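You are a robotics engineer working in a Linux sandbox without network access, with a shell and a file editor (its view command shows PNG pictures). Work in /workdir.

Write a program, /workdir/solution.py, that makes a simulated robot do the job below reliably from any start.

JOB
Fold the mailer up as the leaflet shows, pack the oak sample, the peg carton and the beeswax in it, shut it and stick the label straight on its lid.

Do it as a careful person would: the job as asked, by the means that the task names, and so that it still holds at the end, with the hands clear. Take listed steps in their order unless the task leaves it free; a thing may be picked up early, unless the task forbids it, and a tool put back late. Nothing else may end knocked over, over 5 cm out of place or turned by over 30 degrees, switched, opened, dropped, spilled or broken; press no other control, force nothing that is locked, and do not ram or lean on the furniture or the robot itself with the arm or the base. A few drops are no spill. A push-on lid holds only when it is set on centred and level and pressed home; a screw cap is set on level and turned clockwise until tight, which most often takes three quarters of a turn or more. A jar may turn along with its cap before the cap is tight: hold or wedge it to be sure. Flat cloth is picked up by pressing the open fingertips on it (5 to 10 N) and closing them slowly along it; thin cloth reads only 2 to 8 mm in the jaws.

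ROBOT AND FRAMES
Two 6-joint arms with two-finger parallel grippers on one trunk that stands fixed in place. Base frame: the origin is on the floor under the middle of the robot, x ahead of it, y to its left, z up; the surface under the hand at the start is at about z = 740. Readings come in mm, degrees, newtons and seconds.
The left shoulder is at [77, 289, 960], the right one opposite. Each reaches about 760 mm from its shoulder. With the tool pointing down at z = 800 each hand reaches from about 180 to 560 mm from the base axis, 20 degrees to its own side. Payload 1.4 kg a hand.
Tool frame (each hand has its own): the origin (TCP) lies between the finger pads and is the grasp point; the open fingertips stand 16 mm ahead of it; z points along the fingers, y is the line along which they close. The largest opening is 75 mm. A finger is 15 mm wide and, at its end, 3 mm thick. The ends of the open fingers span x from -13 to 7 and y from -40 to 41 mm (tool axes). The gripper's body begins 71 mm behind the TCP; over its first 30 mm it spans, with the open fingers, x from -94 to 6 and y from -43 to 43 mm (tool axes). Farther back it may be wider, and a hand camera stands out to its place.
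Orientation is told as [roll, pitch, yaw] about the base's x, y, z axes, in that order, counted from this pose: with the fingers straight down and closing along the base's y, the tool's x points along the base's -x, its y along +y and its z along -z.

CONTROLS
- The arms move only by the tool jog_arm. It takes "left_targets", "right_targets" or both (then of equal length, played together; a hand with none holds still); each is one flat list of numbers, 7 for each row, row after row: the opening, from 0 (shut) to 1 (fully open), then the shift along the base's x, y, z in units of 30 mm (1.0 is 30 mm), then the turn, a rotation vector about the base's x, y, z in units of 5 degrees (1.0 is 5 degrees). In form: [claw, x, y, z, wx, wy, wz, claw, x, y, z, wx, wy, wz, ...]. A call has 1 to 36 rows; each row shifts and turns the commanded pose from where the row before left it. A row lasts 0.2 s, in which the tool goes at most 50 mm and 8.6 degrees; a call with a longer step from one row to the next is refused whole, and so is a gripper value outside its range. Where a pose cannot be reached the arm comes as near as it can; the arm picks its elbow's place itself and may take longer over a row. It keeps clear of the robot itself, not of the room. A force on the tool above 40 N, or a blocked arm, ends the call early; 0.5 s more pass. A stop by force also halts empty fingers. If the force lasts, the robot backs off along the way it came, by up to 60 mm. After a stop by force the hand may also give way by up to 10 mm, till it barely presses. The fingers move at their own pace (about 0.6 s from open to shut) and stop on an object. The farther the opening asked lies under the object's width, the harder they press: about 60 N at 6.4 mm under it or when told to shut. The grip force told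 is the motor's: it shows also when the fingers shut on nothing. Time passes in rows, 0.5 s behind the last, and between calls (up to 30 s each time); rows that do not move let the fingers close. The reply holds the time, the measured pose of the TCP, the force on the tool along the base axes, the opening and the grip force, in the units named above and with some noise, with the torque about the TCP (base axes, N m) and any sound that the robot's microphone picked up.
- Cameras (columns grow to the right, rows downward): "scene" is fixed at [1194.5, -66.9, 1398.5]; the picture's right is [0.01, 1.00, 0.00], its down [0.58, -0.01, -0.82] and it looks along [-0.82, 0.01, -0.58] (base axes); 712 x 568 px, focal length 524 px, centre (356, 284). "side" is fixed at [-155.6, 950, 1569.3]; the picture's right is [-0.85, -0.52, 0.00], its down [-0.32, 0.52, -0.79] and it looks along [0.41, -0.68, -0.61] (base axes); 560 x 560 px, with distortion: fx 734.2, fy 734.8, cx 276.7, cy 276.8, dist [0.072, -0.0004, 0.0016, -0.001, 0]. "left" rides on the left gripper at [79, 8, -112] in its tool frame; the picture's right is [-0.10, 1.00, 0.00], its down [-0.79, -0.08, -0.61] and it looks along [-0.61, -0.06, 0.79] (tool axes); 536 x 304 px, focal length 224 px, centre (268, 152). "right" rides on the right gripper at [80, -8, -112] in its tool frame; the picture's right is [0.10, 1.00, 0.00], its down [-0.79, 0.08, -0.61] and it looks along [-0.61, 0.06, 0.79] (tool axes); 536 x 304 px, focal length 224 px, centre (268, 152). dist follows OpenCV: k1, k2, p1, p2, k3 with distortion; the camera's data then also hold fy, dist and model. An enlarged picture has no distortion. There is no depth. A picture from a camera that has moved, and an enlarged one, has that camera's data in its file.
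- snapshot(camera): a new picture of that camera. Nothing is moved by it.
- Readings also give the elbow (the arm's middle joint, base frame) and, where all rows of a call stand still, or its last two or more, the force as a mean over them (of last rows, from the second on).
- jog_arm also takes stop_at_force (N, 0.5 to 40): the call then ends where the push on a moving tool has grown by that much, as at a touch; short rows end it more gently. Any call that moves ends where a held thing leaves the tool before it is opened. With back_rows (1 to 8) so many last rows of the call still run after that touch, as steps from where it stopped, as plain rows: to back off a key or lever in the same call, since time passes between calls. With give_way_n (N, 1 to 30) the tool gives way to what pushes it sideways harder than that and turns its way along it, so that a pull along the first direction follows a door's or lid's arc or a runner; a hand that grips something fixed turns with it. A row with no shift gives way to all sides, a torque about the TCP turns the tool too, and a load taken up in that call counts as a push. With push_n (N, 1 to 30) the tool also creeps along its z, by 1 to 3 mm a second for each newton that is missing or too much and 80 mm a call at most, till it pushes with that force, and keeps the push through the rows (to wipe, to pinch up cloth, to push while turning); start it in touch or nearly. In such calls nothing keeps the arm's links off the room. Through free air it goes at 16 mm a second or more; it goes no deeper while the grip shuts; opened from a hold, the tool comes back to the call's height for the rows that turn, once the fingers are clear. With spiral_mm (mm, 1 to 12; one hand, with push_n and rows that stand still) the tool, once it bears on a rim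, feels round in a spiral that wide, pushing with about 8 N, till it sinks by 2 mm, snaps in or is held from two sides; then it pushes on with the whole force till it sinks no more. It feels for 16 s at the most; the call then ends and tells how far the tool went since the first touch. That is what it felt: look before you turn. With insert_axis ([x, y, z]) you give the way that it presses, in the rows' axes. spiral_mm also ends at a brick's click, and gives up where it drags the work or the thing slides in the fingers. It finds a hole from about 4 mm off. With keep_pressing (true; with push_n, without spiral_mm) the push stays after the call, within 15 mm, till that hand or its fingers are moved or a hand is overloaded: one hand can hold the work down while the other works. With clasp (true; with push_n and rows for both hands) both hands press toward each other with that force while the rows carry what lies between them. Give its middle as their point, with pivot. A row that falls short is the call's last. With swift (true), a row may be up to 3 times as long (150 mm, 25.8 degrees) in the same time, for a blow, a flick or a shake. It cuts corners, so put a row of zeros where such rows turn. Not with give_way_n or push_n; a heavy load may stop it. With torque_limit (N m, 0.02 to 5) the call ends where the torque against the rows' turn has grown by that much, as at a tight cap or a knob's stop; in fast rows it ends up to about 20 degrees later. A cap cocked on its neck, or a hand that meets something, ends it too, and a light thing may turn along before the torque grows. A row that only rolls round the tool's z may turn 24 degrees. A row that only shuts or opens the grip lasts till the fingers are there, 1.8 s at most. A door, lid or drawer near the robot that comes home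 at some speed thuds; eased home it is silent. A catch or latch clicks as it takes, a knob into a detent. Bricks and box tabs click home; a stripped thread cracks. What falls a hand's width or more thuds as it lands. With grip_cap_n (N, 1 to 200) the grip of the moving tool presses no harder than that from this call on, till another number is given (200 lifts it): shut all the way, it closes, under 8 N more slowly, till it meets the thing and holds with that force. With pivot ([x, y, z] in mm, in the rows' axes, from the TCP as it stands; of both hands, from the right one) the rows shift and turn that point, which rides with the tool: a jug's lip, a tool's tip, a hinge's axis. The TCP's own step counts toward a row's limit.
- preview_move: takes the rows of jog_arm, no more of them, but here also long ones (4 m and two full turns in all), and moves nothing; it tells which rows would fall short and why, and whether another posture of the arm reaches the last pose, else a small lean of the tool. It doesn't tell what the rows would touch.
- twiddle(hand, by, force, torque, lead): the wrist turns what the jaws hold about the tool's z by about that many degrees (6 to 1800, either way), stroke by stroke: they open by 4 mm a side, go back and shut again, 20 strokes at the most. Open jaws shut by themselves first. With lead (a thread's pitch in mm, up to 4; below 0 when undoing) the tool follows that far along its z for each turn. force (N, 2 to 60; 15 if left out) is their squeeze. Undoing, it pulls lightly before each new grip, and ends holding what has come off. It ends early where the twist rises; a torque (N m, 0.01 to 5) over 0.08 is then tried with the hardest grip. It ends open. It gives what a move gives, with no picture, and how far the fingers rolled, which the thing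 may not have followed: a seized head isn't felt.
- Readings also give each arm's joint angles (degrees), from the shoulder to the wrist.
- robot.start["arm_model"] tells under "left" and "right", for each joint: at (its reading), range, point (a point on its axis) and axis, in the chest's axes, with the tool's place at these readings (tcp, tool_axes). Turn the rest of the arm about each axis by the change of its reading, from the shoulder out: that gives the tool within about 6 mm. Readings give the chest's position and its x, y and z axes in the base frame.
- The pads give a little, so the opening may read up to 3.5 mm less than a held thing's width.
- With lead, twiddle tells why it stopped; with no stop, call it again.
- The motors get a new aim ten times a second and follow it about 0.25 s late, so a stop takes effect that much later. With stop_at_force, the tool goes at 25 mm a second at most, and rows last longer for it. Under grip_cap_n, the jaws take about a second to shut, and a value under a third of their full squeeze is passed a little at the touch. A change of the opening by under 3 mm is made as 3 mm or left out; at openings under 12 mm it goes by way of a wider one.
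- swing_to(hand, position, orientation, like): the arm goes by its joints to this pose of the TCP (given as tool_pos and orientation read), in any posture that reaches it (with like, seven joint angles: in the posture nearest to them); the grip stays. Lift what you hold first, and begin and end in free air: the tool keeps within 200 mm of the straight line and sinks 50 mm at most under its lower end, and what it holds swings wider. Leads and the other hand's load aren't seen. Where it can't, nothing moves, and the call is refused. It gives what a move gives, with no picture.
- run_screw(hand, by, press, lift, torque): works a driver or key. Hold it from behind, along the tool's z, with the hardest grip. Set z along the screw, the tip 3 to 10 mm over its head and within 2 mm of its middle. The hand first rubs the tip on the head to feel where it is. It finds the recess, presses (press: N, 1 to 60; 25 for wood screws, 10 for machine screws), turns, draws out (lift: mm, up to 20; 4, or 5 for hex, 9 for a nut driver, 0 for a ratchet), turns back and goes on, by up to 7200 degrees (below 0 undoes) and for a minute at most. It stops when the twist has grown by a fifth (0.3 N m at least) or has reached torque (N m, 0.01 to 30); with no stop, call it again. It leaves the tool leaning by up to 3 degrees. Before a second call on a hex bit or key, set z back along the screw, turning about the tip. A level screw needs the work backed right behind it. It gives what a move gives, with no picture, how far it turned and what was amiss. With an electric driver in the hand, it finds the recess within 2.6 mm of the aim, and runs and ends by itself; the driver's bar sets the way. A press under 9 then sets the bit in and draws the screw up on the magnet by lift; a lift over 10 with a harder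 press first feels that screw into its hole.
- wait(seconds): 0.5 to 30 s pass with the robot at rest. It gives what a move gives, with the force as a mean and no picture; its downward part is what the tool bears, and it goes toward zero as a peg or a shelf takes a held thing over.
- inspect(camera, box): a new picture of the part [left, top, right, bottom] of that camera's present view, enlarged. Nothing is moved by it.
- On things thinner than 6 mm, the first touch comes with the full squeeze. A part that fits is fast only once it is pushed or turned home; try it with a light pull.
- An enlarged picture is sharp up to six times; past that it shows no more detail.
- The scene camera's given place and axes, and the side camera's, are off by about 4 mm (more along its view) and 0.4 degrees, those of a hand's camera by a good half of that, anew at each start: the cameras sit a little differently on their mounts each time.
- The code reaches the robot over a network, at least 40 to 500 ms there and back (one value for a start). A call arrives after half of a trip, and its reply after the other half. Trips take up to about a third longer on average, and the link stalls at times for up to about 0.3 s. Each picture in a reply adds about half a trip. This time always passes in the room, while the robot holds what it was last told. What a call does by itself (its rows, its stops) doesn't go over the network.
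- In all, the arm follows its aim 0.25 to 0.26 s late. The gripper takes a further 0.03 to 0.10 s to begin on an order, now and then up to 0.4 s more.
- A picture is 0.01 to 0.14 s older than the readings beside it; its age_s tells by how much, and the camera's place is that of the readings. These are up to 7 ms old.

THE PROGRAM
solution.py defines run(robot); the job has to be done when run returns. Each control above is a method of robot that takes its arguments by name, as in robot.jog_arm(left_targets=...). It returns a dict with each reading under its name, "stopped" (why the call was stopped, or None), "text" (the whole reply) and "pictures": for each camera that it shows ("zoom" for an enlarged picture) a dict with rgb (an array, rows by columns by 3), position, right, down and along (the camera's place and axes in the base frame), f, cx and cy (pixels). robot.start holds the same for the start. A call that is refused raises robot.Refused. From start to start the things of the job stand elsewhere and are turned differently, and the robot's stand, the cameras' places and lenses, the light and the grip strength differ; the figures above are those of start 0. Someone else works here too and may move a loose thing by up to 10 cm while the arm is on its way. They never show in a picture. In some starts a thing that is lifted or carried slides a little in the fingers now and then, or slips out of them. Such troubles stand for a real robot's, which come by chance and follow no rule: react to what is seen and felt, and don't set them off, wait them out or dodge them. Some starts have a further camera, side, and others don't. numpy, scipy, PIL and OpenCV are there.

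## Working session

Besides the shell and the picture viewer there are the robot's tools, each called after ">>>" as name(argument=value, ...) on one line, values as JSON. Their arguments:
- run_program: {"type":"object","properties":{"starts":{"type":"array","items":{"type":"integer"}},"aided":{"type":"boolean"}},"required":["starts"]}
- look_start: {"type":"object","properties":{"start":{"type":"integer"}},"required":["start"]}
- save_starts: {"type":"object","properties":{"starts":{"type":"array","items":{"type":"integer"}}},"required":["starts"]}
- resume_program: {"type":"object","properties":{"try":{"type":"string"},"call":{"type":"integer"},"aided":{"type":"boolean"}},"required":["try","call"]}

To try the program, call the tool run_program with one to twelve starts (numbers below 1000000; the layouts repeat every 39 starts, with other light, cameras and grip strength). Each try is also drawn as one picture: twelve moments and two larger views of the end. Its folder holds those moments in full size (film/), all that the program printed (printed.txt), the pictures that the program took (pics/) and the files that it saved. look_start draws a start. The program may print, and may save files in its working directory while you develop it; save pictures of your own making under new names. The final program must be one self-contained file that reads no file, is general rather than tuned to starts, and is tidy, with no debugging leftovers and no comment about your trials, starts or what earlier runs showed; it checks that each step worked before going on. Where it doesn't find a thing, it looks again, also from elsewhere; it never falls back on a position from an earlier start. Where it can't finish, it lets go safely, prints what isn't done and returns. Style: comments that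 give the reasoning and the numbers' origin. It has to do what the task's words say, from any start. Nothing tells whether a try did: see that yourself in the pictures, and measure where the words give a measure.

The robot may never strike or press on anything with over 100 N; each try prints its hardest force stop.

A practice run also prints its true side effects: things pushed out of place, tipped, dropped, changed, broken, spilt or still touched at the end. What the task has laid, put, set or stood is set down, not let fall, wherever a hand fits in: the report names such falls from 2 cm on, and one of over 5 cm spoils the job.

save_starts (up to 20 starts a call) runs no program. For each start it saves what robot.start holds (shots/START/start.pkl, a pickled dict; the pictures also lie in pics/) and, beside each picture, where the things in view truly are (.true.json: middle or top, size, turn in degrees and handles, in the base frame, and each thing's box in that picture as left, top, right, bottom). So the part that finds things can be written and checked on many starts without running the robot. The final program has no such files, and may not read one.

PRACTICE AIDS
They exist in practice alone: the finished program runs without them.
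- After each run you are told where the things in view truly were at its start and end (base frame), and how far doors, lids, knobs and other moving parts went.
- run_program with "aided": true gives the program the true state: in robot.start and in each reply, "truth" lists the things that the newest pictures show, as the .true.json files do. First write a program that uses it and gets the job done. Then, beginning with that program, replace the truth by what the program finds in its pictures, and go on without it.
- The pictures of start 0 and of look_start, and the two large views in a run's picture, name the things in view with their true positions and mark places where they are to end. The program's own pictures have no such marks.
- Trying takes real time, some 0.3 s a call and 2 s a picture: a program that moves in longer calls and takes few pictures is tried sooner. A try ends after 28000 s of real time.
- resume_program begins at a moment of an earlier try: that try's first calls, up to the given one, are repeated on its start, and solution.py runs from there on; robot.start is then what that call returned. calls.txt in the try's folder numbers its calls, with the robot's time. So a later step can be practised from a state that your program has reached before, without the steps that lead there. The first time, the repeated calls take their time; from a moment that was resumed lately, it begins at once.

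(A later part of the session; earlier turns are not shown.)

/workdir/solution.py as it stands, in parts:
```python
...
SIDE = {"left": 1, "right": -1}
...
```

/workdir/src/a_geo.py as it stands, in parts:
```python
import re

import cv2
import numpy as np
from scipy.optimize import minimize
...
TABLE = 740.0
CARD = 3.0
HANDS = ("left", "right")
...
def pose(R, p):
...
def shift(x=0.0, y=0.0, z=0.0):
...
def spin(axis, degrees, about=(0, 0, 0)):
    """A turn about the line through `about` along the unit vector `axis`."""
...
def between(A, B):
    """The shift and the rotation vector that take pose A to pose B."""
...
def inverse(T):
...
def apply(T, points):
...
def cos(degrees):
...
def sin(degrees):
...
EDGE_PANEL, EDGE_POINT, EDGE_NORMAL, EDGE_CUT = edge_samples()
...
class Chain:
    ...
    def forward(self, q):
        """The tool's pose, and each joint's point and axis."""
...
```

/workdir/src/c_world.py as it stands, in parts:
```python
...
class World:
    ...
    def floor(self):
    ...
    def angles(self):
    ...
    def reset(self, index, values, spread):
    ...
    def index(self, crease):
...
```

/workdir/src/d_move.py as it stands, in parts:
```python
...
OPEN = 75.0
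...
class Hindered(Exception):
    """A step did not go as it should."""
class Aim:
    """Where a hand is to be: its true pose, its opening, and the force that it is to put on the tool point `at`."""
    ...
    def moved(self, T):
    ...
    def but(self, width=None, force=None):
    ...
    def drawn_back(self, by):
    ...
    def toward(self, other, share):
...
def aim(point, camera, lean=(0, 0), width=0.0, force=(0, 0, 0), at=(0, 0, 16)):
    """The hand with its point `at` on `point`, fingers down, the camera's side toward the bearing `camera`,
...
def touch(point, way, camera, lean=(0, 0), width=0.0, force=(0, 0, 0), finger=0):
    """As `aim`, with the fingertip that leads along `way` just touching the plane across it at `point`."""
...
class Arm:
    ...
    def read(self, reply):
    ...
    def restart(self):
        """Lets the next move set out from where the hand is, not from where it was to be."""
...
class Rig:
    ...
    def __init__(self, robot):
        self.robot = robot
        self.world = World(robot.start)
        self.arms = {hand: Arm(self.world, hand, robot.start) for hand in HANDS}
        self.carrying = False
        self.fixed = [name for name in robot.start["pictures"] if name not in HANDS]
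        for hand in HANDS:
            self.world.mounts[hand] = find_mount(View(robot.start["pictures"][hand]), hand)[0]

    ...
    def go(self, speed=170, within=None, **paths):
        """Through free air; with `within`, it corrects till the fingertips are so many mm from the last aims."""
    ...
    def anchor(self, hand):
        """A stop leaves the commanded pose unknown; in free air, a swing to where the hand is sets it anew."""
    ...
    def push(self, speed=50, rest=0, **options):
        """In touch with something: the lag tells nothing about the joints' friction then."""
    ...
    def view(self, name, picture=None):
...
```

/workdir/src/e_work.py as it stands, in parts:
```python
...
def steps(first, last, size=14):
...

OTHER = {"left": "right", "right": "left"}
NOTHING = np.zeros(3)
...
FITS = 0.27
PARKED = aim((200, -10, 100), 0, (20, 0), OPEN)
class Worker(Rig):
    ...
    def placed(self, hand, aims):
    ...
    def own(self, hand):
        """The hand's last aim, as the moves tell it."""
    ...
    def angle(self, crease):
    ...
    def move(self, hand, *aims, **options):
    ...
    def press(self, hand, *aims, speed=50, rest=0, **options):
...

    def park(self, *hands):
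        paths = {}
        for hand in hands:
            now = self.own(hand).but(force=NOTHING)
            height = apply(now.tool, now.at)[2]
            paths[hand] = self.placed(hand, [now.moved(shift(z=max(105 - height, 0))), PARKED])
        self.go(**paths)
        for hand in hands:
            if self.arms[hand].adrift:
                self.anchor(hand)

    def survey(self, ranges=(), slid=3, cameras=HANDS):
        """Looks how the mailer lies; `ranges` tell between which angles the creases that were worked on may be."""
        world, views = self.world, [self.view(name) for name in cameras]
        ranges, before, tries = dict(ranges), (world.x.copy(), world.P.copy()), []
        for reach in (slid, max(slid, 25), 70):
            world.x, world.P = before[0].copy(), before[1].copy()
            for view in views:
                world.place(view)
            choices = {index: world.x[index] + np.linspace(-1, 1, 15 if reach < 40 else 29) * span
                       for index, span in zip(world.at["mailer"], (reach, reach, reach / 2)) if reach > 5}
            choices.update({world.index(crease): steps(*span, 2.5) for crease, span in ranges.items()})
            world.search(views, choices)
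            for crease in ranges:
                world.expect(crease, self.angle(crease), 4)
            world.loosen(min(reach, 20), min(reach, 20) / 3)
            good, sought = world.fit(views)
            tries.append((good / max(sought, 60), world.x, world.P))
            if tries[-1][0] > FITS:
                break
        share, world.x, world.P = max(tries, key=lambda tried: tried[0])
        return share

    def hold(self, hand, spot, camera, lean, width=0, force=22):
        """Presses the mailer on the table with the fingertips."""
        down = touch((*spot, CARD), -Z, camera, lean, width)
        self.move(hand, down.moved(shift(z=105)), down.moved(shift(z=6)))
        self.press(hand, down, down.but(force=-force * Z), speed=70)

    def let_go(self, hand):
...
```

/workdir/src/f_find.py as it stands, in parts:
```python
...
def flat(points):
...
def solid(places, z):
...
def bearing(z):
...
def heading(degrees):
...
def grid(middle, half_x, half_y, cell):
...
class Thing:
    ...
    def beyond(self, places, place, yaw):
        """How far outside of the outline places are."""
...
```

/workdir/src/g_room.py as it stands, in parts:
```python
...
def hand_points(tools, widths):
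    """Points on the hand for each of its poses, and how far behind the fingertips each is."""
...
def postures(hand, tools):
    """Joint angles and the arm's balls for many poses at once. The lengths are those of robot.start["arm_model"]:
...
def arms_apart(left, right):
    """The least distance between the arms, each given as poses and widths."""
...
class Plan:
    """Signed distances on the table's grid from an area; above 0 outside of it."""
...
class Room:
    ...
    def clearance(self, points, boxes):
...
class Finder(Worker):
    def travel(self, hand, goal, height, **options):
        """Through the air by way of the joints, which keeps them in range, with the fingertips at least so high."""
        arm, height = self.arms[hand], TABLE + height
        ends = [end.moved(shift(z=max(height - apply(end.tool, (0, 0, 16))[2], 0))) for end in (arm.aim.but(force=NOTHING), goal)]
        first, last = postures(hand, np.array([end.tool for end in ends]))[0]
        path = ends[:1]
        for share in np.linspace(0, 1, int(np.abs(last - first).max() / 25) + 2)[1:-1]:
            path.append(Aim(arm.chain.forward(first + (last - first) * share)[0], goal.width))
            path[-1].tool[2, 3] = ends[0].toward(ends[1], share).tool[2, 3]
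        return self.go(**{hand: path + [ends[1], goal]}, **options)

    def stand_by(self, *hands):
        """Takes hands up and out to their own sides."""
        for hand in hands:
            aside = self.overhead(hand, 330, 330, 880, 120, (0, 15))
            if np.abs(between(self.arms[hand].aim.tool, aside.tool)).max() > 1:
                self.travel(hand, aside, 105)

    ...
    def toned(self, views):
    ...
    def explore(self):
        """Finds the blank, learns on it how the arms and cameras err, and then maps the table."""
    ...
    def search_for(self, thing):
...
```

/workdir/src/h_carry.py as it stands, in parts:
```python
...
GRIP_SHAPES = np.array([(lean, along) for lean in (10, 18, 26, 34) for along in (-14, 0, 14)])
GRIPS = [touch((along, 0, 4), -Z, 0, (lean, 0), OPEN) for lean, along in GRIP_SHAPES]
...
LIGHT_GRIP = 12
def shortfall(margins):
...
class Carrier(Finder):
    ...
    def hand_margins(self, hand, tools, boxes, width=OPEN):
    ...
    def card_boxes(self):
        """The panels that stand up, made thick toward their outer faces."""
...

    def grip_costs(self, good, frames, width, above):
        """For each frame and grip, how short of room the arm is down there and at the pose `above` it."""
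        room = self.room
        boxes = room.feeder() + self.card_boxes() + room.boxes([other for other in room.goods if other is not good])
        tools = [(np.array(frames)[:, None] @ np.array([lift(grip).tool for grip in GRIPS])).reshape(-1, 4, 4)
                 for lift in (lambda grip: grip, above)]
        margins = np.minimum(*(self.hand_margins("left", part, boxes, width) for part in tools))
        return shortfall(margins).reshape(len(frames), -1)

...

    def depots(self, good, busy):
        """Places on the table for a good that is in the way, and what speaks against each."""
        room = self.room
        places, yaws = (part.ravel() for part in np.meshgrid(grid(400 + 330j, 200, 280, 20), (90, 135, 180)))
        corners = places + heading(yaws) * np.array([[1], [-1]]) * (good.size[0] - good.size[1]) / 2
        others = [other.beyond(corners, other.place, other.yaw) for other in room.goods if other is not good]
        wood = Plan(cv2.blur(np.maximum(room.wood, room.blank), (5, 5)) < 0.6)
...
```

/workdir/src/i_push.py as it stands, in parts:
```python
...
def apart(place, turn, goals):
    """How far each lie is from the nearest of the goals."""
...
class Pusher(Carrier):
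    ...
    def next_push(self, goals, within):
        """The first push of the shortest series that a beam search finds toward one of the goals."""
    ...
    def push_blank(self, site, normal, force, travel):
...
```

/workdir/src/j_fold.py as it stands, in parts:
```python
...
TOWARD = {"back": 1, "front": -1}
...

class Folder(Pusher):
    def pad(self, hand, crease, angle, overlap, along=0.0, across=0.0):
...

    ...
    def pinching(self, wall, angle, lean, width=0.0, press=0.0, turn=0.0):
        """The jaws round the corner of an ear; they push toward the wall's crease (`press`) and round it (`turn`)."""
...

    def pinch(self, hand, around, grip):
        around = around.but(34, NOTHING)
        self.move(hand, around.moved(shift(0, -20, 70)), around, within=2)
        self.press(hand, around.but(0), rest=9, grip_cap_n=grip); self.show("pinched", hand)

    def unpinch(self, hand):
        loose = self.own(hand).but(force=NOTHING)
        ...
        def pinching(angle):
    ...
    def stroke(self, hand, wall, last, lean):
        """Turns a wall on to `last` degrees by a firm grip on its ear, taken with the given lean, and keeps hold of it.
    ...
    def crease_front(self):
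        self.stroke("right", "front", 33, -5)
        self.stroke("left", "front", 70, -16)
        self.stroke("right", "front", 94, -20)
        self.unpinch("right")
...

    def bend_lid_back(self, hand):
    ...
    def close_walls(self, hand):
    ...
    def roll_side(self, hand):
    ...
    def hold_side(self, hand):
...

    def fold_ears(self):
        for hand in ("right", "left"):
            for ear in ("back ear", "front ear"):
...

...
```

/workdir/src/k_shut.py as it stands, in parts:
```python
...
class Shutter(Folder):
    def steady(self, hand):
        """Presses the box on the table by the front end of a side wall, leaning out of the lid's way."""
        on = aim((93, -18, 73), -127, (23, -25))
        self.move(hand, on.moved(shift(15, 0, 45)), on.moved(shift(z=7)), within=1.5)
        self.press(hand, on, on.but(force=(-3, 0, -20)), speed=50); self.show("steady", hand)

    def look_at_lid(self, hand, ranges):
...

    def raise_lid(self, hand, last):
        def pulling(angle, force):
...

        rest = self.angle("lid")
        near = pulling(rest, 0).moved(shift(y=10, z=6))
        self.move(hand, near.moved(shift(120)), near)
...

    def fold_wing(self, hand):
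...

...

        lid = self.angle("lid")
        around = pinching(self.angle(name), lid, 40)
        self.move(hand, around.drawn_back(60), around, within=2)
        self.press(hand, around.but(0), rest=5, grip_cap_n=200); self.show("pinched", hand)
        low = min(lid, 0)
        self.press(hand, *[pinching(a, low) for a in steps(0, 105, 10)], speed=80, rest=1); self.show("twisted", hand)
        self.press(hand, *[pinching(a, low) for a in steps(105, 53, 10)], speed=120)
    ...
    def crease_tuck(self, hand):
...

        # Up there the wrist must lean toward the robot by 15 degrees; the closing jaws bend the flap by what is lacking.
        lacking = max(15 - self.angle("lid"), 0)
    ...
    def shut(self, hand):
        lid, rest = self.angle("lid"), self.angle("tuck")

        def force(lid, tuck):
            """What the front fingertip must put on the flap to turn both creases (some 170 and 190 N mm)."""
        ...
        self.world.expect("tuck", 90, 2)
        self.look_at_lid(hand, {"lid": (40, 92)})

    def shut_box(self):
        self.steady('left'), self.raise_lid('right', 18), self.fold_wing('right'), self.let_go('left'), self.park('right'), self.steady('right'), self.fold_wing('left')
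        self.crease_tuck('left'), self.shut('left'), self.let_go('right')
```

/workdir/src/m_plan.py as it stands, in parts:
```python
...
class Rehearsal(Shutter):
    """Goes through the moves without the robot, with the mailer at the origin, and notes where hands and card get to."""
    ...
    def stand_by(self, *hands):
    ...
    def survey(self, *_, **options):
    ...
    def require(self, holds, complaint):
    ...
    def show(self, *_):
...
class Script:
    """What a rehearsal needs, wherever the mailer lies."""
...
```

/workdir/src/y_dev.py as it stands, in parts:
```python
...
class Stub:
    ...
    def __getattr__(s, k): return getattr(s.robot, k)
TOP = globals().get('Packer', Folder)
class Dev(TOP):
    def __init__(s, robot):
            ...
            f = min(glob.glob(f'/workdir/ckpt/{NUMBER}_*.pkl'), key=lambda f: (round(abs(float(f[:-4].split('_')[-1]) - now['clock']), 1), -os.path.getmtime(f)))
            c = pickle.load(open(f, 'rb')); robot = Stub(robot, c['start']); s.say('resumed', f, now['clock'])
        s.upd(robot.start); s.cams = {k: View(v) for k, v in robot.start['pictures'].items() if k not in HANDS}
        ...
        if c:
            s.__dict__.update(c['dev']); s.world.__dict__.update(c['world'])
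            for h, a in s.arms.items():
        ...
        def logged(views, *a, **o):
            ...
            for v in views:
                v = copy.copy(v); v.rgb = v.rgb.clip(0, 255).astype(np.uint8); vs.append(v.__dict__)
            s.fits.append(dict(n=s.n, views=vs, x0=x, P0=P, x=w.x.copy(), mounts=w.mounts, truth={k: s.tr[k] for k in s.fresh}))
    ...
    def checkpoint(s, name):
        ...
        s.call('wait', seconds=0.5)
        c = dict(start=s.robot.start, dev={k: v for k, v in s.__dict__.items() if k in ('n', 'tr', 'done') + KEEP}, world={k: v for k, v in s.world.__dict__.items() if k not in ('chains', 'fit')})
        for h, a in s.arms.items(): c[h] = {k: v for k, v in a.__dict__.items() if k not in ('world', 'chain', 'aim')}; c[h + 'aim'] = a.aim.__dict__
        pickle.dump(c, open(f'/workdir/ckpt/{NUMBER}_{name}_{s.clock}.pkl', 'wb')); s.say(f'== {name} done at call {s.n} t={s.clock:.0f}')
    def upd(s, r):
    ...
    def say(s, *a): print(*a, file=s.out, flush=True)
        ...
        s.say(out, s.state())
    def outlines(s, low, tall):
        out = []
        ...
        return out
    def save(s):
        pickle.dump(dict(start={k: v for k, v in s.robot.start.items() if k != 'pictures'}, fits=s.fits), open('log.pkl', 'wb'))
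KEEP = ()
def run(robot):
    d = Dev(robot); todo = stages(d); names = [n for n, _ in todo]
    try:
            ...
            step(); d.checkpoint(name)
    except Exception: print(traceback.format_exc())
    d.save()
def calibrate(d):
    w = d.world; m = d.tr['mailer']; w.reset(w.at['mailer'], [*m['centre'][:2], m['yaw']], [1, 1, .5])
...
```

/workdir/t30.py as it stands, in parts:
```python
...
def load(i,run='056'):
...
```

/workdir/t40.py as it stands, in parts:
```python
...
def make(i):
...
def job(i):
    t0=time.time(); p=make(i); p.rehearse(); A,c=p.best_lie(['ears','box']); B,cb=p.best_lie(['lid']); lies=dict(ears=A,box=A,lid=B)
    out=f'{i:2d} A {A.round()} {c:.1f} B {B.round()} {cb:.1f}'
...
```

```bash
cd /workdir; python3 - <<'E'
s=open('src/h_carry.py').read()
a=s.index('    def grip_costs'); b=s.index('    def depots')
s=s[:a]+'''    def obstacles(self, good):
        room = self.room
        return room.feeder() + self.card_boxes() + room.boxes([other for other in room.goods if other is not good])

    def grip_costs(self, good, frames, width, above):
        """For each frame and grip, how short of room the arm is down there and at the pose `above` it."""
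        tools = [(np.array(frames)[:, None] @ np.array([lift(grip).tool for grip in GRIPS])).reshape(-1, 4, 4)
                 for lift in (lambda grip: grip, above)]
        margins = np.minimum(*(self.hand_margins("left", part, self.obstacles(good), width) for part in tools))
        return shortfall(margins).reshape(len(frames), -1)

    def plan_carry(self, good, frame, targets, prices):
        """The cost of the best way to take a good from a frame to one of the targets (frames whose x points to the
        hand's camera); the grip, in the good's frame; and the frame that the good ends in."""
        turns = np.array([spin(Z, turn) for turn in range(0, 360, 20 if good.corner else 180)])
        take = self.grip_costs(good, frame @ turns, OPEN, lambda grip: grip.drawn_back(100))
        put = self.grip_costs(good, targets, good.size[1] + 7, lambda grip: grip.moved(shift(z=80))) + np.reshape(prices, (-1, 1))
        lean, along = GRIP_SHAPES.T
        costs = take.min(0) + put.min(0) + 0.002 * np.abs(lean - 16) + np.abs(along) * (9 if good.corner else 0.004)
        k = costs.argmin()
        turn = turns[take[:, k].argmin()]
        return costs[k] - np.min(prices), GRIPS[k].moved(turn), targets[put[:, k].argmin()] @ inverse(turn)

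    def look_for(self, good):
        """Tells whether the left hand sees the good where it was; if it doesn't see it at all, both search for it."""
        place, yaw = good.place, good.yaw
        if not self.spot(good, self.toned([self.view("left")]), 170):
            self.search_for(good)
            return False
        return abs(good.place - place) < 20 and abs(good.yaw - yaw) < 15

    def come_over(self, good, targets, prices):
        """Takes the open hand to just above the good, looking again on the way. Returns the plan that still holds."""
        for _ in range(6):
            cost, grip, target = self.plan_carry(good, good.frame(), targets, prices)
            if cost > 0.7:
                self.push_free(good, targets[:12], prices[:12])
                continue
            self.travel("left", grip.drawn_back(100).moved(good.frame()), 100)
            if self.look_for(good):
                self.go(left=[grip.drawn_back(50).moved(good.frame())])
                if self.look_for(good):
                    return grip, target
        raise Hindered(f"the {good.name} cannot be reached")

    def push_free(self, good, targets, prices):
        """Pushes a good that is too far, too near or too hemmed in for a grip by 80 mm, with the shut fingertips."""
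        boxes, choices = self.obstacles(good), []
        for way in heading(np.arange(0, 360, 30)):
            line, track = good.place - way * np.arange(80), good.place + way * np.linspace(20, 90, 5)
            behind = line[good.beyond(line, good.place, good.yaw) < 18][-1]
            hooks = [touch(solid(behind, TABLE + 3), -Z, camera, solid(lean * way, 0))
                     for lean in (0, 18, 36) for camera in range(0, 360, 30)]
            costs = shortfall(np.min([self.hand_margins("left", np.array([pose_of(hook).tool for hook in hooks]), boxes, 0)
                                      for pose_of in (lambda hook: hook, lambda hook: hook.drawn_back(45),
                                                      lambda hook: hook.moved(shift(*solid(98 * way, 0))))], 0))
            costs += np.repeat((0, 0.05, 0.15), 12)
            room = min(self.room.clearance(solid(track, TABLE + 8), boxes).min(), -self.room.off_table(track).max() - 30)
            then = self.plan_carry(good, shift(*solid(80 * way, 0)) @ good.frame(), targets, prices)[0]
            choices.append((costs.min() + shortfall(room / 60) + np.sqrt(then) / 3, way, hooks[costs.argmin()], costs.min()))
        _, way, hook, cost = min(choices, key=lambda choice: choice[0])
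        self.require(cost < 1, f"no finger fits behind the {good.name}")
        end = hook.moved(shift(*solid(98 * way, 0)))
        self.travel("left", hook.drawn_back(45), 100)
        self.go(left=[hook], within=3, speed=80)
        self.push(60, 1, left=[end.but(force=solid(1.5 * way, 0))]); self.show("pushed free", "left")
        self.go(left=[end.moved(shift(*solid(-12 * way, 12))), end.moved(shift(*solid(-12 * way, 60)))])
        good.place += 80 * way

    def carry(self, good, targets, prices, height):
        """Takes a good to the best of the targets, with its bottom so high on the way, and sets it down."""
        arm = self.arms["left"]
        self.stand_by("right")
        grip, target = self.come_over(good, targets, prices)
        around, down = grip.moved(good.frame()), grip.but(0).moved(target)
        self.go(left=[around], within=2, speed=90)
        self.push(rest=7, grip_cap_n=LIGHT_GRIP, left=[around.but(0)]); self.show("gripped", "left")
        self.require(-5 < arm.width - good.size[1] < 3, f"the {good.name} is not in the jaws")
        self.carrying = good
        self.travel("left", down.moved(shift(z=TABLE + height - target[2, 3])), height, speed=130, within=2)
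        self.require(arm.width > good.size[1] - 6, f"the {good.name} has slipped from the jaws")
        self.push(70, left=[down.moved(shift(z=6))])
        self.push(25, 1, left=[down.but(force=-2.5 * Z)]); self.show("set", "left")
        self.carrying = None
        good.place, good.yaw, good.base = flat(target[:3, 3]), bearing(flat(target[:3, 0])), target[2, 3] - TABLE
        free = down.but(good.size[1] + 7)
        self.push(left=[down])
        self.push(rest=4, grip_cap_n=200, left=[free])
        self.go(left=[free.moved(shift(z=TABLE + height - target[2, 3] + 15))], speed=110)

'''+s[b:]
open('src/h_carry.py','w').write(s)

s=open('src/d_move.py').read()
s=s.replace('self.carrying = False','self.carrying = None')
open('src/d_move.py','w').write(s)

s=open('src/e_work.py').read()
s=s.replace('''        for reach in (slid, max(slid, 25), 70):''','''        for reach in (slid, max(slid, 25), 60, 120):''')
s=s.replace('''zip(world.at["mailer"], (reach, reach, reach / 2))''','''zip(world.at["mailer"], (reach, reach, min(reach / 2, 40)))''')
s=s.replace('''        share, world.x, world.P = max(tries, key=lambda tried: tried[0])
        return share''','''        share, x, P = max(tries, key=lambda tried: tried[0])
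        world.x, world.P = (x, P) if share > FITS / 2 else before
        self.require(share > FITS / 2, "the mailer does not look as it should")
        self.require(abs(flat((x - before[0])[world.at["mailer"]])) < slid + 30, "the mailer has been moved")''')
s=s.replace('''    def hold(self, hand''','''    def holds(self, hand):
        return self.arms[hand].aim.force.any()

    def hold(self, hand''')
open('src/e_work.py','w').write(s)

s=open('src/j_fold.py').read()
s=s[:s.index('\n    def fold_ears')]
s=s.replace('''grip_cap_n=grip); self.show("pinched", hand)
''','''grip_cap_n=grip); self.show("pinched", hand)
        self.require(0.8 < self.arms[hand].width < thickness + 3, "the card is not in the jaws")
''',1).replace('def pinch(self, hand, around, grip):','def pinch(self, hand, around, grip, thickness=CARD):')
s=s.replace('''        self.stroke("right", "front", 33, -5)
        self.stroke("left", "front", 70, -16)
''','''        if self.angle("front") < 20:
            self.stroke("right", "front", 33, -5)
        self.stroke("left", "front", 70, -16)
''')
s+='''
    def raise_walls(self):
        """Raises the back and front walls, and locks them with the right side's roll."""
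        if self.angle("back") < 20:
            self.stroke("right", "back", 32, -6)
        self.stroke("left", "back", 63, -6)
        if self.angle("lid") > -22:
            self.bend_lid_back("right")
        self.stroke("right", "back", 94, -6)
        self.close_walls("right")
        self.roll_side("right")
        self.let_go("left")
        self.survey(roll_ranges("right"))

    def roll_left(self):
        self.hold_side("right")
        self.roll_side("left")
        self.let_go("right")
        self.survey(roll_ranges("left"))

    def drag(self, lie):
        """Takes the mailer to a lie by a rolled side wall, or else by an upright ear."""
        change, choices = shift(*lie[:2], TABLE) @ spin(Z, lie[2]) @ inverse(self.world.floor()), []
        for hand in HANDS:
            if self.angle(f"{hand} inner") > 80:
                handles = [(aim((89.7, -19, 45), -90, (0, -8)), 12)]
            else:
                handles = [(self.pinching(wall, self.angle(wall), -5 - self.angle(wall) * 0.3), CARD)
                           for wall in TOWARD if self.angle(f"{hand} {wall} ear") > 80]
            for handle, thickness in handles:
                tool = self.placed(hand, [handle])[0].tool
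                margins = self.hand_margins(hand, np.array([tool, change @ tool]), self.room.feeder(), 34)
                choices.append((min(margins.min(), 1) + thickness / 50 - abs(tool[1, 3] - 100 * SIDE[hand]) / 1e4, hand, handle, thickness))
        _, hand, handle, thickness = max(choices, key=lambda choice: choice[0])
        self.stand_by(OTHER[hand])
        self.pinch(hand, handle, 200 if thickness == CARD else 25, thickness)
        self.push(60, 2, **{hand: [self.arms[hand].aim.moved(change)]}); self.show("dragged", hand)
        self.world.reset(self.world.at["mailer"], lie, (3, 3, 1.5))
        self.unpinch(hand)
        self.park(*HANDS)
        self.survey((), 20)

    def ear_steps(self):
        return [Step(f"fold the {hand} {ear}", partial(self.fold_ear, hand, ear), f"{hand} {ear}", 80, {f"{hand} {ear}": (0, 100)})
                for hand in ("right", "left") for ear in ("back ear", "front ear")]

    def box_steps(self):
        return [*(Step(f"crease the {hand} flap", partial(self.crease_flap, hand), f"{hand} outer", 14, {f"{hand} outer": (0, 40)})
                  for hand in ("right", "left")),
                Step("crease the front wall", self.crease_front, "front", 38, {"front": (0, 70)}),
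                Step("raise the walls and roll the right side", self.raise_walls, "right inner", 80,
                     {"back": (0, 95), "front": (20, 95), "lid": (-50, 5), **roll_ranges("right", 0)}),
                Step("roll the left side", self.roll_left, "left inner", 80, roll_ranges("left", 0))]
'''
s=s.replace('''class Folder(Pusher):''','''# A step is done when its crease is past `least` degrees; after a mishap, the creases may be anywhere in `ranges`.
Step = namedtuple("Step", "what action crease least ranges")


def roll_ranges(hand, least=40):
    return {f"{hand} {crease}": (least, 92) for crease in ("outer", "top", "inner")}


class Folder(Pusher):''')
s=s.replace('''        self.survey(roll_ranges("right"))''','''        self.survey()''').replace('''        self.survey(roll_ranges("left"))''','''        self.survey()''').replace('roll_ranges("right", 0)','roll_ranges("right")').replace('roll_ranges("left", 0)','roll_ranges("left")').replace('def roll_ranges(hand, least=40):','def roll_ranges(hand):').replace('(least, 92)','(0, 92)')
open('src/j_fold.py','w').write(s)

s=open('src/a_geo.py').read()
s=s.replace('import re\n','import re\nfrom collections import namedtuple\nfrom functools import partial\n')
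open('src/a_geo.py','w').write(s)

s=open('src/k_shut.py').read()
s=s[:s.index('\n    def shut_box')]
s=s.replace('''        on = aim((93, -18, 73), -127, (23, -25))
''','''        if self.holds(hand):
            return
        if self.holds(OTHER[hand]):
            self.let_go(OTHER[hand])
        self.park(*HANDS)
        self.survey()
        on = aim((93, -18, 73), -127, (23, -25))
''')
s=s.replace('def raise_lid(self, hand, last):','def raise_lid(self, hand, last=18):')
s=s.replace('''        rest = self.angle("lid")
        near = pulling''','''        self.steady(OTHER[hand])
        rest = self.angle("lid")
        near = pulling''').replace('''        lid = self.angle("lid")
        around = pinching(self''','''        self.steady(OTHER[hand])
        lid = self.angle("lid")
        around = pinching(self''').replace('''        # Up there the wrist''','''        self.steady(OTHER[hand])
        # Up there the wrist''').replace('''        lid, rest = self.angle("lid"), self.angle("tuck")

''','''        self.steady(OTHER[hand])
        lid, rest = self.angle("lid"), self.angle("tuck")

''').replace('''rest=5, grip_cap_n=200); self.show("pinched", hand)
''','''rest=5, grip_cap_n=200); self.show("pinched", hand)
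        self.require(0.8 < self.arms[hand].width < 6, "the card is not in the jaws")
''').replace('''        self.look_at_lid(hand, {"lid": (40, 92)})''','''        self.look_at_lid(hand, {"lid": (40, 92)})
        self.let_go(OTHER[hand])''')
s+='''
    def lid_steps(self):
        lid = {"lid": (-45, 40)}
        return [Step("raise the lid", partial(self.raise_lid, "right"), "lid", -14, lid),
                *(Step(f"fold the {hand} wing", partial(self.fold_wing, hand), f"{hand} wing", 80, {**lid, f"{hand} wing": (0, 110)})
                  for hand in ("right", "left")),
                Step("crease the tuck flap", partial(self.crease_tuck, "left"), "tuck", 45, {**lid, "tuck": (0, 80)}),
                Step("shut the lid", partial(self.shut, "left"), "lid", 85, {"lid": (-30, 92), "tuck": (30, 125)})]
'''
open('src/k_shut.py','w').write(s)
E
cat > src/l_label.py <<'E'


# ---------------------------------------------------------------- the label

# Where the leaflet shows the label, in the mailer's frame.
LABEL_SPOT = shift(20.5, 0, 72)
# The label hangs 87 mm from the grip, and has to pass over the feeder and the box.
LABEL_WAY = 175


def label_jaws(slant, side, tilt, free, width=0.0):
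    """The jaws round the label's near end, in its frame. They come in `slant` degrees off its length, with either
    `side` up, and the label is bent up by `tilt` about a line `free` mm from the grip."""
    grip, fingers = np.array([-22 * sin(slant), -37, 0]), np.array([sin(slant), cos(slant), 0])
    level = pose(np.c_[np.cross(side * Z, fingers), side * Z, fingers], grip) @ shift(z=-12)
    return Aim(spin(-X, tilt, grip + free * Y) @ level, width)


def under_edge(slant, side, tilt, raised, behind=0.0):
    """The lower pad on the label's edge while that is bent up by `raised` degrees, 29 mm from the feeder's rim.
    The upper fingertip stays 13 mm over the label."""
    width = np.interp(raised, (0, tilt), (min((17 * sin(tilt) + 13) / cos(tilt), OPEN), 16))
    edge = 29 * np.array([0, cos(tilt) - cos(raised), sin(raised) - sin(tilt)])
    return label_jaws(slant, side, tilt, 16, width).moved(shift(*edge + (width / 2 - behind) * np.array([0, sin(tilt), cos(tilt)])))


def raised_to(hand, height):
    return hand.moved(shift(z=max(height - apply(hand.tool, (0, 0, 16))[2], 0)))


class Labeller(Shutter):
    """The feeder stands on the right, so the right hand takes the label."""

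    def plan_label(self):
        """The grip's slant and side, the tilts at the feeder and on the lid, and the label's turn on the lid."""
        feeder, box = self.room.feeder()[:1], [(self.world.floor(), (-95, -61, 0), (95, 61, 60))]
        slants, sides, tilts = np.arange(-75, 76, 7.5), (1, -1), np.array([30, 40, 45, 50, 55, 60, 66])

        def costs(frame, boxes, poses):
            aims = [[one.moved(frame) for one in poses(slant, side, tilt)] for slant in slants for side in sides for tilt in tilts]
            margins = []
            for stage in [*zip(*aims), [raised_to(way[-1], TABLE + LABEL_WAY) for way in aims]]:
                tools, widths = np.array([one.tool for one in stage]), np.array([one.width for one in stage])
                margins += [self.hand_margins("right", tools, boxes, widths), (hand_points(tools, widths)[0][..., 2].min(1) - TABLE) / 12]
            return shortfall(np.min(margins, 0)).reshape(-1, len(tilts))

        take = 0.004 * np.abs(tilts - 57) + costs(self.room.label.frame(), feeder, lambda *grip: [
            under_edge(*grip, 0, 7), under_edge(*grip, 0, 7).drawn_back(35), label_jaws(*grip, 16), label_jaws(*grip, 90)])
        plans = []
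        for turn in (0, 180):
            lay = 0.006 * np.abs(tilts - 45) + costs(self.world.floor() @ LABEL_SPOT @ spin(Z, turn), feeder + box, lambda *grip: [
                label_jaws(*grip, 14, 14), label_jaws(*grip, 14, 14).moved(shift(y=-35)), label_jaws(*grip, 87)])
            plans += [(take[k].min() + lay[k].min() + 0.002 * abs(slants[k // 2]) + turn / 1000,
                       slants[k // 2], sides[k % 2], tilts[take[k].argmin()], tilts[lay[k].argmin()], turn) for k in range(len(lay))]
        self.say('label plan', min(plans))
        self.require(min(plans)[0] < 1.5, "the label cannot be reached")
        return min(plans)[1:]

    def look_at_label(self):
        """Looks down on the label's place with the right hand; tells whether the label is there."""
        label = self.room.label
        overs = [aim(solid(label.place, TABLE + 140), camera, solid(lean * heading(camera), 0), OPEN)
                 for lean in (0, -12, 12) for camera in range(0, 360, 15)]
        margins = self.hand_margins("right", np.array([over.tool for over in overs]), self.room.feeder())
        self.travel("right", overs[np.argmax(np.minimum(margins, 2))], 120)
        return self.spot(label, self.toned([self.view("right")]), 130)

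    def take_label(self, slant, side, tilt):
        frame = self.room.label.frame()
        around = under_edge(slant, side, tilt, 0, 7).moved(frame)
        self.travel("right", around.drawn_back(35), 130, within=2)
        self.go(right=[around], within=1.5, speed=60)
        self.push(30, 1, right=[under_edge(slant, side, tilt, raised).moved(frame) for raised in steps(0, tilt, 12)])
        self.push(50, 4, grip_cap_n=200, right=[label_jaws(slant, side, tilt, 16).moved(frame)]); self.show("label pinched", "right")
        peeled = label_jaws(slant, side, tilt, 90).moved(frame)
        self.push(50, 1, right=[peeled, raised_to(peeled, TABLE + LABEL_WAY)]); self.show("label peeled", "right")

    def hold_lid(self, *clear_of):
        """The left hand presses on its side wall, in the pose that keeps farthest from the right hand's aims."""
        holds = [aim((89, 27, 73), -59, (22, 8)), aim((88, 0, 73), -90, (15, -5)), aim((88, 0, 73), 0, (20, 0))]

        def gap(hold):
            left, right = self.placed("left", [hold] * len(clear_of)), self.placed("right", clear_of)
            return arms_apart(*[(np.array([one.tool for one in aims]), np.array([one.width for one in aims])) for aims in (left, right)]).min()

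        on = max(holds, key=gap)
        self.travel("left", self.placed("left", [on.moved(shift(25, 0, 40))])[0], 105)
        self.move("left", on.moved(shift(z=7)), within=2)
        self.press("left", on, on.but(force=-16 * Z), rest=1); self.show("holds", "left")

    def lay_label(self, slant, side, tilt, turn):
        """Rolls the label on from its far end. The lower pad sticks to the glue, and is drawn out from under the tail."""
        def laying(free, width=0.0, back=0.0):
            return label_jaws(slant, side, tilt, free, width).moved(LABEL_SPOT @ spin(Z, turn) @ shift(y=-back))

        self.move("right", laying(87).moved(shift(z=14)), within=1.5, speed=90); self.show("label over", "right")
        self.press("right", laying(80), speed=40, rest=1)
        self.press("right", laying(14), speed=40, rest=1); self.show("label laid", "right")
        self.hold_lid(laying(14, 14), laying(14, 14, 45))
        self.press("right", laying(14, 14), rest=3)
        self.press("right", laying(14, 14, 45), speed=40, rest=1); self.show("label left", "right")
        self.move("right", laying(14, 14, 45).moved(shift(z=35)))

    def wipe_label(self, turn):
        """Strokes toward the tail, each as wide as a fingertip, from the middle outward."""
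        way = -cos(turn)

        def wiping(lane, along, height=0.0, force=0.0):
            return touch((LABEL_SPOT[0, 3] + lane, way * along, 72 + height), -Z, 0, (0, 10 * way), 0, (0, 0.5 * way * force, -force))

        self.travel("right", self.placed("right", [wiping(0, -44, 10)])[0], 105)
        for lane in (0, 15, -15, 29, -29):
            self.press("right", wiping(lane, -44, 8), speed=170)
            self.press("right", wiping(lane, -44, 0, 4), wiping(lane, 47, 0, 4), wiping(lane, 47, 10), speed=70); self.show("wiped", "right")
        self.park("right")
        self.let_go("left")

    def stick_label(self):
        label = self.room.label
        self.park(*HANDS)
        self.survey()
        self.stand_by("left")
        for _ in range(4):
            if not self.look_at_label():
                self.search_for(label)
                continue
            slant, side, at_feeder, on_lid, turn = self.plan_label()
            self.take_label(slant, side, at_feeder)
            over = label_jaws(slant, side, on_lid, 87).moved(self.world.floor() @ LABEL_SPOT @ spin(Z, turn))
            self.travel("right", raised_to(over, TABLE + LABEL_WAY), LABEL_WAY, speed=110)
            if not self.spot(label, self.toned([self.view("scene")]), 20):
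                break
        else:
            raise Hindered("the label did not come off the feeder")
        self.park("left")
        self.survey((), 3, ("left", "scene"))
        self.lay_label(slant, side, on_lid, turn)
        self.wipe_label(turn)
        self.survey()
        spot = self.world.floor() @ LABEL_SPOT
        label.place, label.yaw, label.base = flat(spot[:3, 3]), bearing(flat(spot[:3, 0])), 70
        self.require(self.spot(label, self.toned([self.view(hand) for hand in HANDS]), 50), "the label is not on the lid")
        self.require(abs(label.yaw - bearing(flat(spot[:3, 0]))) < 6, "the label is crooked")
E
cat > src/n_job.py <<'E'


# ---------------------------------------------------------------- the job

def area(points):
    """The part of the table's grid that points cover."""
    covered = np.zeros(TABLE_GRID.shape, np.uint8)
    cells = (flat(points) - TABLE_GRID[0, 0]) / CELL + 0.5 + 0.5j
    covered[tuple(np.clip(part, 0, n - 1).astype(int) for part, n in zip((cells.real, cells.imag), covered.shape))] = 1
    return cv2.morphologyEx(covered, cv2.MORPH_CLOSE, np.ones((8, 8))) > 0


class Packer(Labeller):
    def cost(self, parts, lie):
        return sum(shortfall(self.scripts[part].margins(self.world, self.room, *lie)).sum() for part in parts)

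    def best_lie(self, *parts):
        """Where the mailer has to lie for these parts of the job, and how short of room the arms still are there."""
        def cost(lie):
            return self.cost(parts, lie) + 1e-6 * np.sum(((lie - (390, 5, -90)) * (3, 1, 4)) ** 2)

        tried = sorted((np.array([x, y, yaw]) for x in (340, 370, 400) for y in range(-150, 151, 50) for yaw in (-125, -110, -95, -80)), key=cost)
        found = min((minimize(cost, lie, method="Nelder-Mead", options=dict(
            initial_simplex=lie + np.r_[np.zeros((1, 3)), np.diag([15, 25, 6])], xatol=1, fatol=0.02, maxfev=60))
            for lie in tried[:3]), key=lambda result: result.fun)
        return found.x, found.fun

    def choose_lies(self):
        both, cost = self.best_lie("ears", "box")
        self.lies = {"ears": both, "box": both, "lid": self.best_lie("lid")[0]}
        if cost > 0.6:
            (ears, first), (box, second) = self.best_lie("ears"), self.best_lie("box")
            if first + second < cost - 0.3:
                self.lies.update(ears=ears, box=box)
        self.say('lies', self.lies, cost)

    def busy_area(self):
        """Where the blank will be pushed along, and where card and hands will come down to the goods' height."""
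        now, parts = self.world.x[self.world.at["mailer"]], []
        for part, lie in self.lies.items():
            script, turn = self.scripts[part], (lie[2] - now[2] + 180) % 360 - 180
            points = apply(shift(*lie[:2]) @ spin(Z, lie[2]), np.vstack([script.hands, script.card]))
            parts.append(points[points[:, 2] < TABLE + 32])
            for share in np.linspace(0.3, 1, 8) if part == "ears" else ():
                parts.append(apply(shift(*(now + (lie - now) * share)[:2]) @ spin(Z, now[2] + turn * share), EDGE_POINT))
        # Beside the box, the hand needs room to take a good.
        return Plan(area(np.vstack(parts + [solid(grid(flat(self.lies["lid"]), 110, 170, 10), 0).reshape(-1, 3)])))

    def clear_table(self):
        busy = self.busy_area()

        def room_of(good):
            return busy.distance[good.beyond(TABLE_GRID, good.place, good.yaw) < 0].min()

        for good in sorted(self.room.goods, key=room_of):
            if room_of(good) < 22:
                self.carry(good, *self.depots(good, busy), 25)

    def settle(self, part):
        """Brings the mailer to where this part of the job can be done, unless it lies well enough."""
        goal = self.lies[part]
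        for _ in range(16):
            now = self.world.x[self.world.at["mailer"]]
            off = apart(*self.lie(), (flat(goal[None]), heading(goal[2:])))[0]
            if off < 9 or off < 35 and self.cost([part], now) < self.cost([part], goal) + 0.35:
                return
            if max(self.world.angles().values()) > 80:
                self.drag(now + (goal - now + (0, 0, 180)) % (np.inf, np.inf, 360) * (0, 0, 1) + (goal - now) * (1, 1, 0) - (0, 0, 180))
            else:
                self.push_blank(*self.next_push((flat(goal[None]), heading(goal[2:])), 12))
        raise Hindered("the mailer could not be brought within reach")

    def packed(self, good):
        return np.all(np.abs(apply(inverse(self.world.floor()), solid(good.place, TABLE))[:2]) < (65, 38))

    def pack(self, good):
        """The fingers only fit in the middle of the box, so the goods are stacked there."""
        self.park(*HANDS)
        self.survey()
        below = sum(other.size[2] for other in self.room.goods if self.packed(other))
        self.carry(good, [self.world.floor() @ shift(0, 0, CARD + below) @ spin(Z, 180)], [0], 97)
        self.press("left", self.own("left").but(OPEN), rest=1)
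        if not self.spot(good, self.toned([self.view("left")]), 60):
            self.search_for(good)

    def recover(self, ranges):
        """Sets down what is carried, lets go of all, draws the hands back and looks at everything afresh."""
        self.withdraw()
        for cameras in (HANDS, HANDS + tuple(self.fixed)):
            try:
                return self.survey(ranges, 12, cameras)
            except Hindered:
                pass

    def withdraw(self):
        good, self.carrying = self.carrying, None
        for arm in self.arms.values():
            arm.restart()
        if good and self.arms["left"].width > good.size[1] - 6:
            held = self.arms["left"].aim
            self.push(50, 2, left=[held.moved(shift(z=TABLE + 4 - apply(held.tool, held.at)[2]))])
            self.arms["left"].restart()
        loose = {hand: arm.aim.but(min(max(arm.width + 8, 30), OPEN)) for hand, arm in self.arms.items()}
        self.push(rest=3, grip_cap_n=200, **{hand: [one] for hand, one in loose.items()})
        self.go(speed=90, **{hand: [one.drawn_back(60 * (one.tool[2, 3] < TABLE + 90 or one.tool[2, 2] > -0.8))] for hand, one in loose.items()})
        self.park(*HANDS)
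        if good:
            good.base = 0
            self.search_for(good)

    def attempt(self, what, action, done, ranges=(), tries=4):
        for _ in range(tries):
            try:
                action()
                if done():
                    return
                self.say('NOT DONE', what)
            except (Hindered, self.robot.Refused) as trouble:
                self.say('TROUBLE', what, trouble)
            self.recover(ranges)
            if done() and ranges:
                return
        raise Hindered(f"could not {what}")

    def fold(self, part, step):
        def action():
            if not any(map(self.holds, HANDS)):
                self.settle(part)
            step.action()

        self.attempt(step.what, action, lambda: self.angle(step.crease) > step.least, step.ranges)

    def prepare(self):
        self.explore()
        self.choose_lies()

    def agenda(self):
        """What is to be done, in order."""
        self.scripts = rehearse(self)
        return [("look round", self.prepare),
                ("make room", partial(self.attempt, "make room", self.clear_table, lambda: True)),
                *((step.what, partial(self.fold, "ears", step)) for step in self.ear_steps()),
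                *((step.what, partial(self.fold, "box", step)) for step in self.box_steps()),
                ("bring the box", partial(self.attempt, "bring the box", partial(self.settle, "lid"), lambda: True)),
                *((f"pack {k}", lambda k=k: self.attempt("pack", partial(self.pack, self.room.goods[k]), partial(self.packed, self.room.goods[k]))) for k in range(3)),
                *((step.what, partial(self.fold, "lid", step)) for step in self.lid_steps()),
                ("stick the label", self.stick_label)]
E
cat >> src/m_plan.py <<'E'


def rehearse(rig):
    rehearsal, scripts = Rehearsal(rig), {}
    for part, moves in (("ears", rehearsal.ear_steps()), ("box", rehearsal.box_steps()), ("lid", rehearsal.lid_steps())):
        rehearsal.moments, rehearsal.card = [], []
        for step in moves:
            step.action()
        scripts[part] = Script(rehearsal)
    return scripts
E
```

```text
(no output)
```

```bash
cd /workdir; df -h . | tail -1; du -sh runs ckpt; free -g | head -2; python3 - <<'E'
s=open('src/n_job.py').read()
a=s.index('                self.drag(now +'); b=s.index('\n',a)
s=s[:a]+'                self.drag(goal)'+s[b:]
s=s.replace('''+ 0.35:
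                return
''','''+ 0.35:
                return self.park(*HANDS)
''')
open('src/n_job.py','w').write(s)

s=open('src/g_room.py').read()
a=s.index('    def travel('); b=s.index('    def stand_by')
travel=s[a:b]; s=s[:a]+s[b:]
open('src/g_room.py','w').write(s)

s=open('src/e_work.py').read()
a=s.index('    def park('); b=s.index('    def survey')
s=s[:a]+'''    def route(self, hand, goal, height):
        """A way through the air with the fingertips at least so high. It follows the joints, which keeps them in range."""
        arm = self.arms[hand]
        ends = [raised_to(end, TABLE + height) for end in (arm.aim.but(force=NOTHING), goal)]
        first, last = postures(hand, np.array([end.tool for end in ends]))[0]
        path = ends[:1]
        for share in np.linspace(0, 1, int(np.abs(last - first).max() / 25) + 2)[1:-1]:
            path.append(Aim(arm.chain.forward(first + (last - first) * share)[0], goal.width))
            path[-1].tool[2, 3] = ends[0].toward(ends[1], share).tool[2, 3]
        return path + [ends[1], goal]

    def travel(self, hand, goal, height, **options):
        self.go(**{hand: self.route(hand, goal, height)}, **options)

    def park(self, *hands):
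        paths = {}
        for hand in hands:
            now, (goal,) = self.arms[hand].aim.but(force=NOTHING), self.placed(hand, [PARKED])
            change = between(now.tool, goal.tool)
            if np.linalg.norm(change[3:]) > 110:
                paths[hand] = self.route(hand, goal, 105)
            elif np.abs(change).max() > 4 or now.width < OPEN:
                paths[hand] = [raised_to(now, TABLE + 105), goal]
        if paths:
            self.go(**paths)
        for hand in hands:
            if self.arms[hand].adrift:
                self.anchor(hand)

'''+s[b:]
s=s.replace('''OTHER = {''','''def raised_to(hand, z):
    return hand.moved(shift(z=max(z - apply(hand.tool, hand.at)[2], 0)))


OTHER = {''')
open('src/e_work.py','w').write(s)
s=open('src/l_label.py').read()
a=s.index('def raised_to'); b=s.index('class Labeller')
open('src/l_label.py','w').write(s[:a]+s[b:])

s=open('src/y_dev.py').read()
s=s.replace("s.__dict__.update(c['dev']);","s.__dict__.update(thaw(c['dev']));")
s=s.replace("dev={k: v for k, v in s.__dict__.items() if k in ('n', 'tr', 'done') + KEEP}","dev=freeze({k: v for k, v in s.__dict__.items() if k in ('n', 'tr', 'done') + KEEP})")
s=s.replace("c = dict(start=s.robot.start,","f = f'/workdir/ckpt/start{NUMBER}.pkl'\n        if not os.path.exists(f): pickle.dump(s.robot.start, open(f, 'wb'))\n        c = dict(")
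s=s.replace("robot = Stub(robot, c['start'])","robot = Stub(robot, c.get('start') or pickle.load(open(f'/workdir/ckpt/start{NUMBER}.pkl', 'rb')))")
s=s.replace("{NUMBER}_{name}_{s.clock}","{NUMBER}_{name.replace(\" \", \"-\")}_{s.clock}")
s=s.replace("TOP = globals()","""def freeze(o):
    if isinstance(o, (Room, Plan, Thing)): return ('#', type(o).__name__, freeze(o.__dict__))
    if callable(o): return ('#', 'fn', o.__name__)
    return {k: freeze(v) for k, v in o.items()} if isinstance(o, dict) else [freeze(v) for v in o] if isinstance(o, list) else o
def thaw(o):
    if isinstance(o, tuple) and o[:1] == ('#',):
        if o[1] == 'fn': return globals()[o[2]]
        r = object.__new__(globals()[o[1]]); r.__dict__.update(thaw(o[2])); return r
    return {k: thaw(v) for k, v in o.items()} if isinstance(o, dict) else [thaw(v) for v in o] if isinstance(o, list) else o
TOP = globals()""")
a=s.index('    def outlines'); b=s.index('    def save')
s=s[:a]+'''    def seen(s, th, score, place, yaw):
        t = s.tr.get(th.name); e = ''
        if t: e = 'err %.1f %.1f %.1f z=%.0f tilt=%.0f%s' % ((place - flat(t['centre'])).real, (place - flat(t['centre'])).imag, 0 if th.corner else (yaw - t['yaw'] + 90) % 180 - 90, t['centre'][2], t['tilt'], '' if th.name in s.fresh else ' old')
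        s.say(f'   seen {s.n} {th.name} {score:.2f} {place:.0f} {yaw:.0f}', e)
'''+s[b:]
s=s.replace("KEEP = ()","KEEP = ('room', 'lies')").replace("    except Exception: print(traceback.format_exc())","    except Exception as e: d.say('FAILED', name, traceback.format_exc() if not isinstance(e, Hindered) else e)\n    d.say('END', d.n, d.clock, 'cpu', round(time.process_time()), 'wall', round(time.time() - t0))").replace("    d = Dev(robot);","    t0 = time.time(); d = Dev(robot);")
s=s.replace("v = copy.copy(v); v.rgb = v.rgb.clip(0, 255).astype(np.uint8); vs","v = copy.copy(v); v.rgb = v.rgb.clip(0, 255).astype(np.uint8); v.tones = None; vs")
s=s[:s.index('def calibrate')]
open('src/y_dev.py','w').write(s)
E
cat > src/z_exp.py <<'E'
def stages(d):
    return d.agenda()
E
cat > t43.py <<'E'
from t40 import *
p=make(37); t0=time.time(); S=rehearse(p); print(time.time()-t0)
for n,s in S.items(): print(n,s.margins(p.world,p.room,398,5,-90).round(1))
E
sed -i 's/p.rehearse();/p.scripts=rehearse(p);/' t40.py; python3 t43.py
```

```text
/dev/vda        252G  4.3G   77G   6% /
2.2G	runs
378M	ckpt
               total        used        free      shared  buff/cache   available
Mem:               3           0           3           0           0           3
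0.8490078449249268
ears [4.1 0.9 2.6 8.2 1.9 1.9 4.7 4.6 1.9 8.  4.6]
box [3.3 1.2 1.7 8.2 0.9 1.3 9.5 4.7 1.3 6.2 4.3]
lid [ 5.6 12.9  3.2  8.2  0.9 -7.6 13.6  0.9  3.2  7.9  4.8]
```

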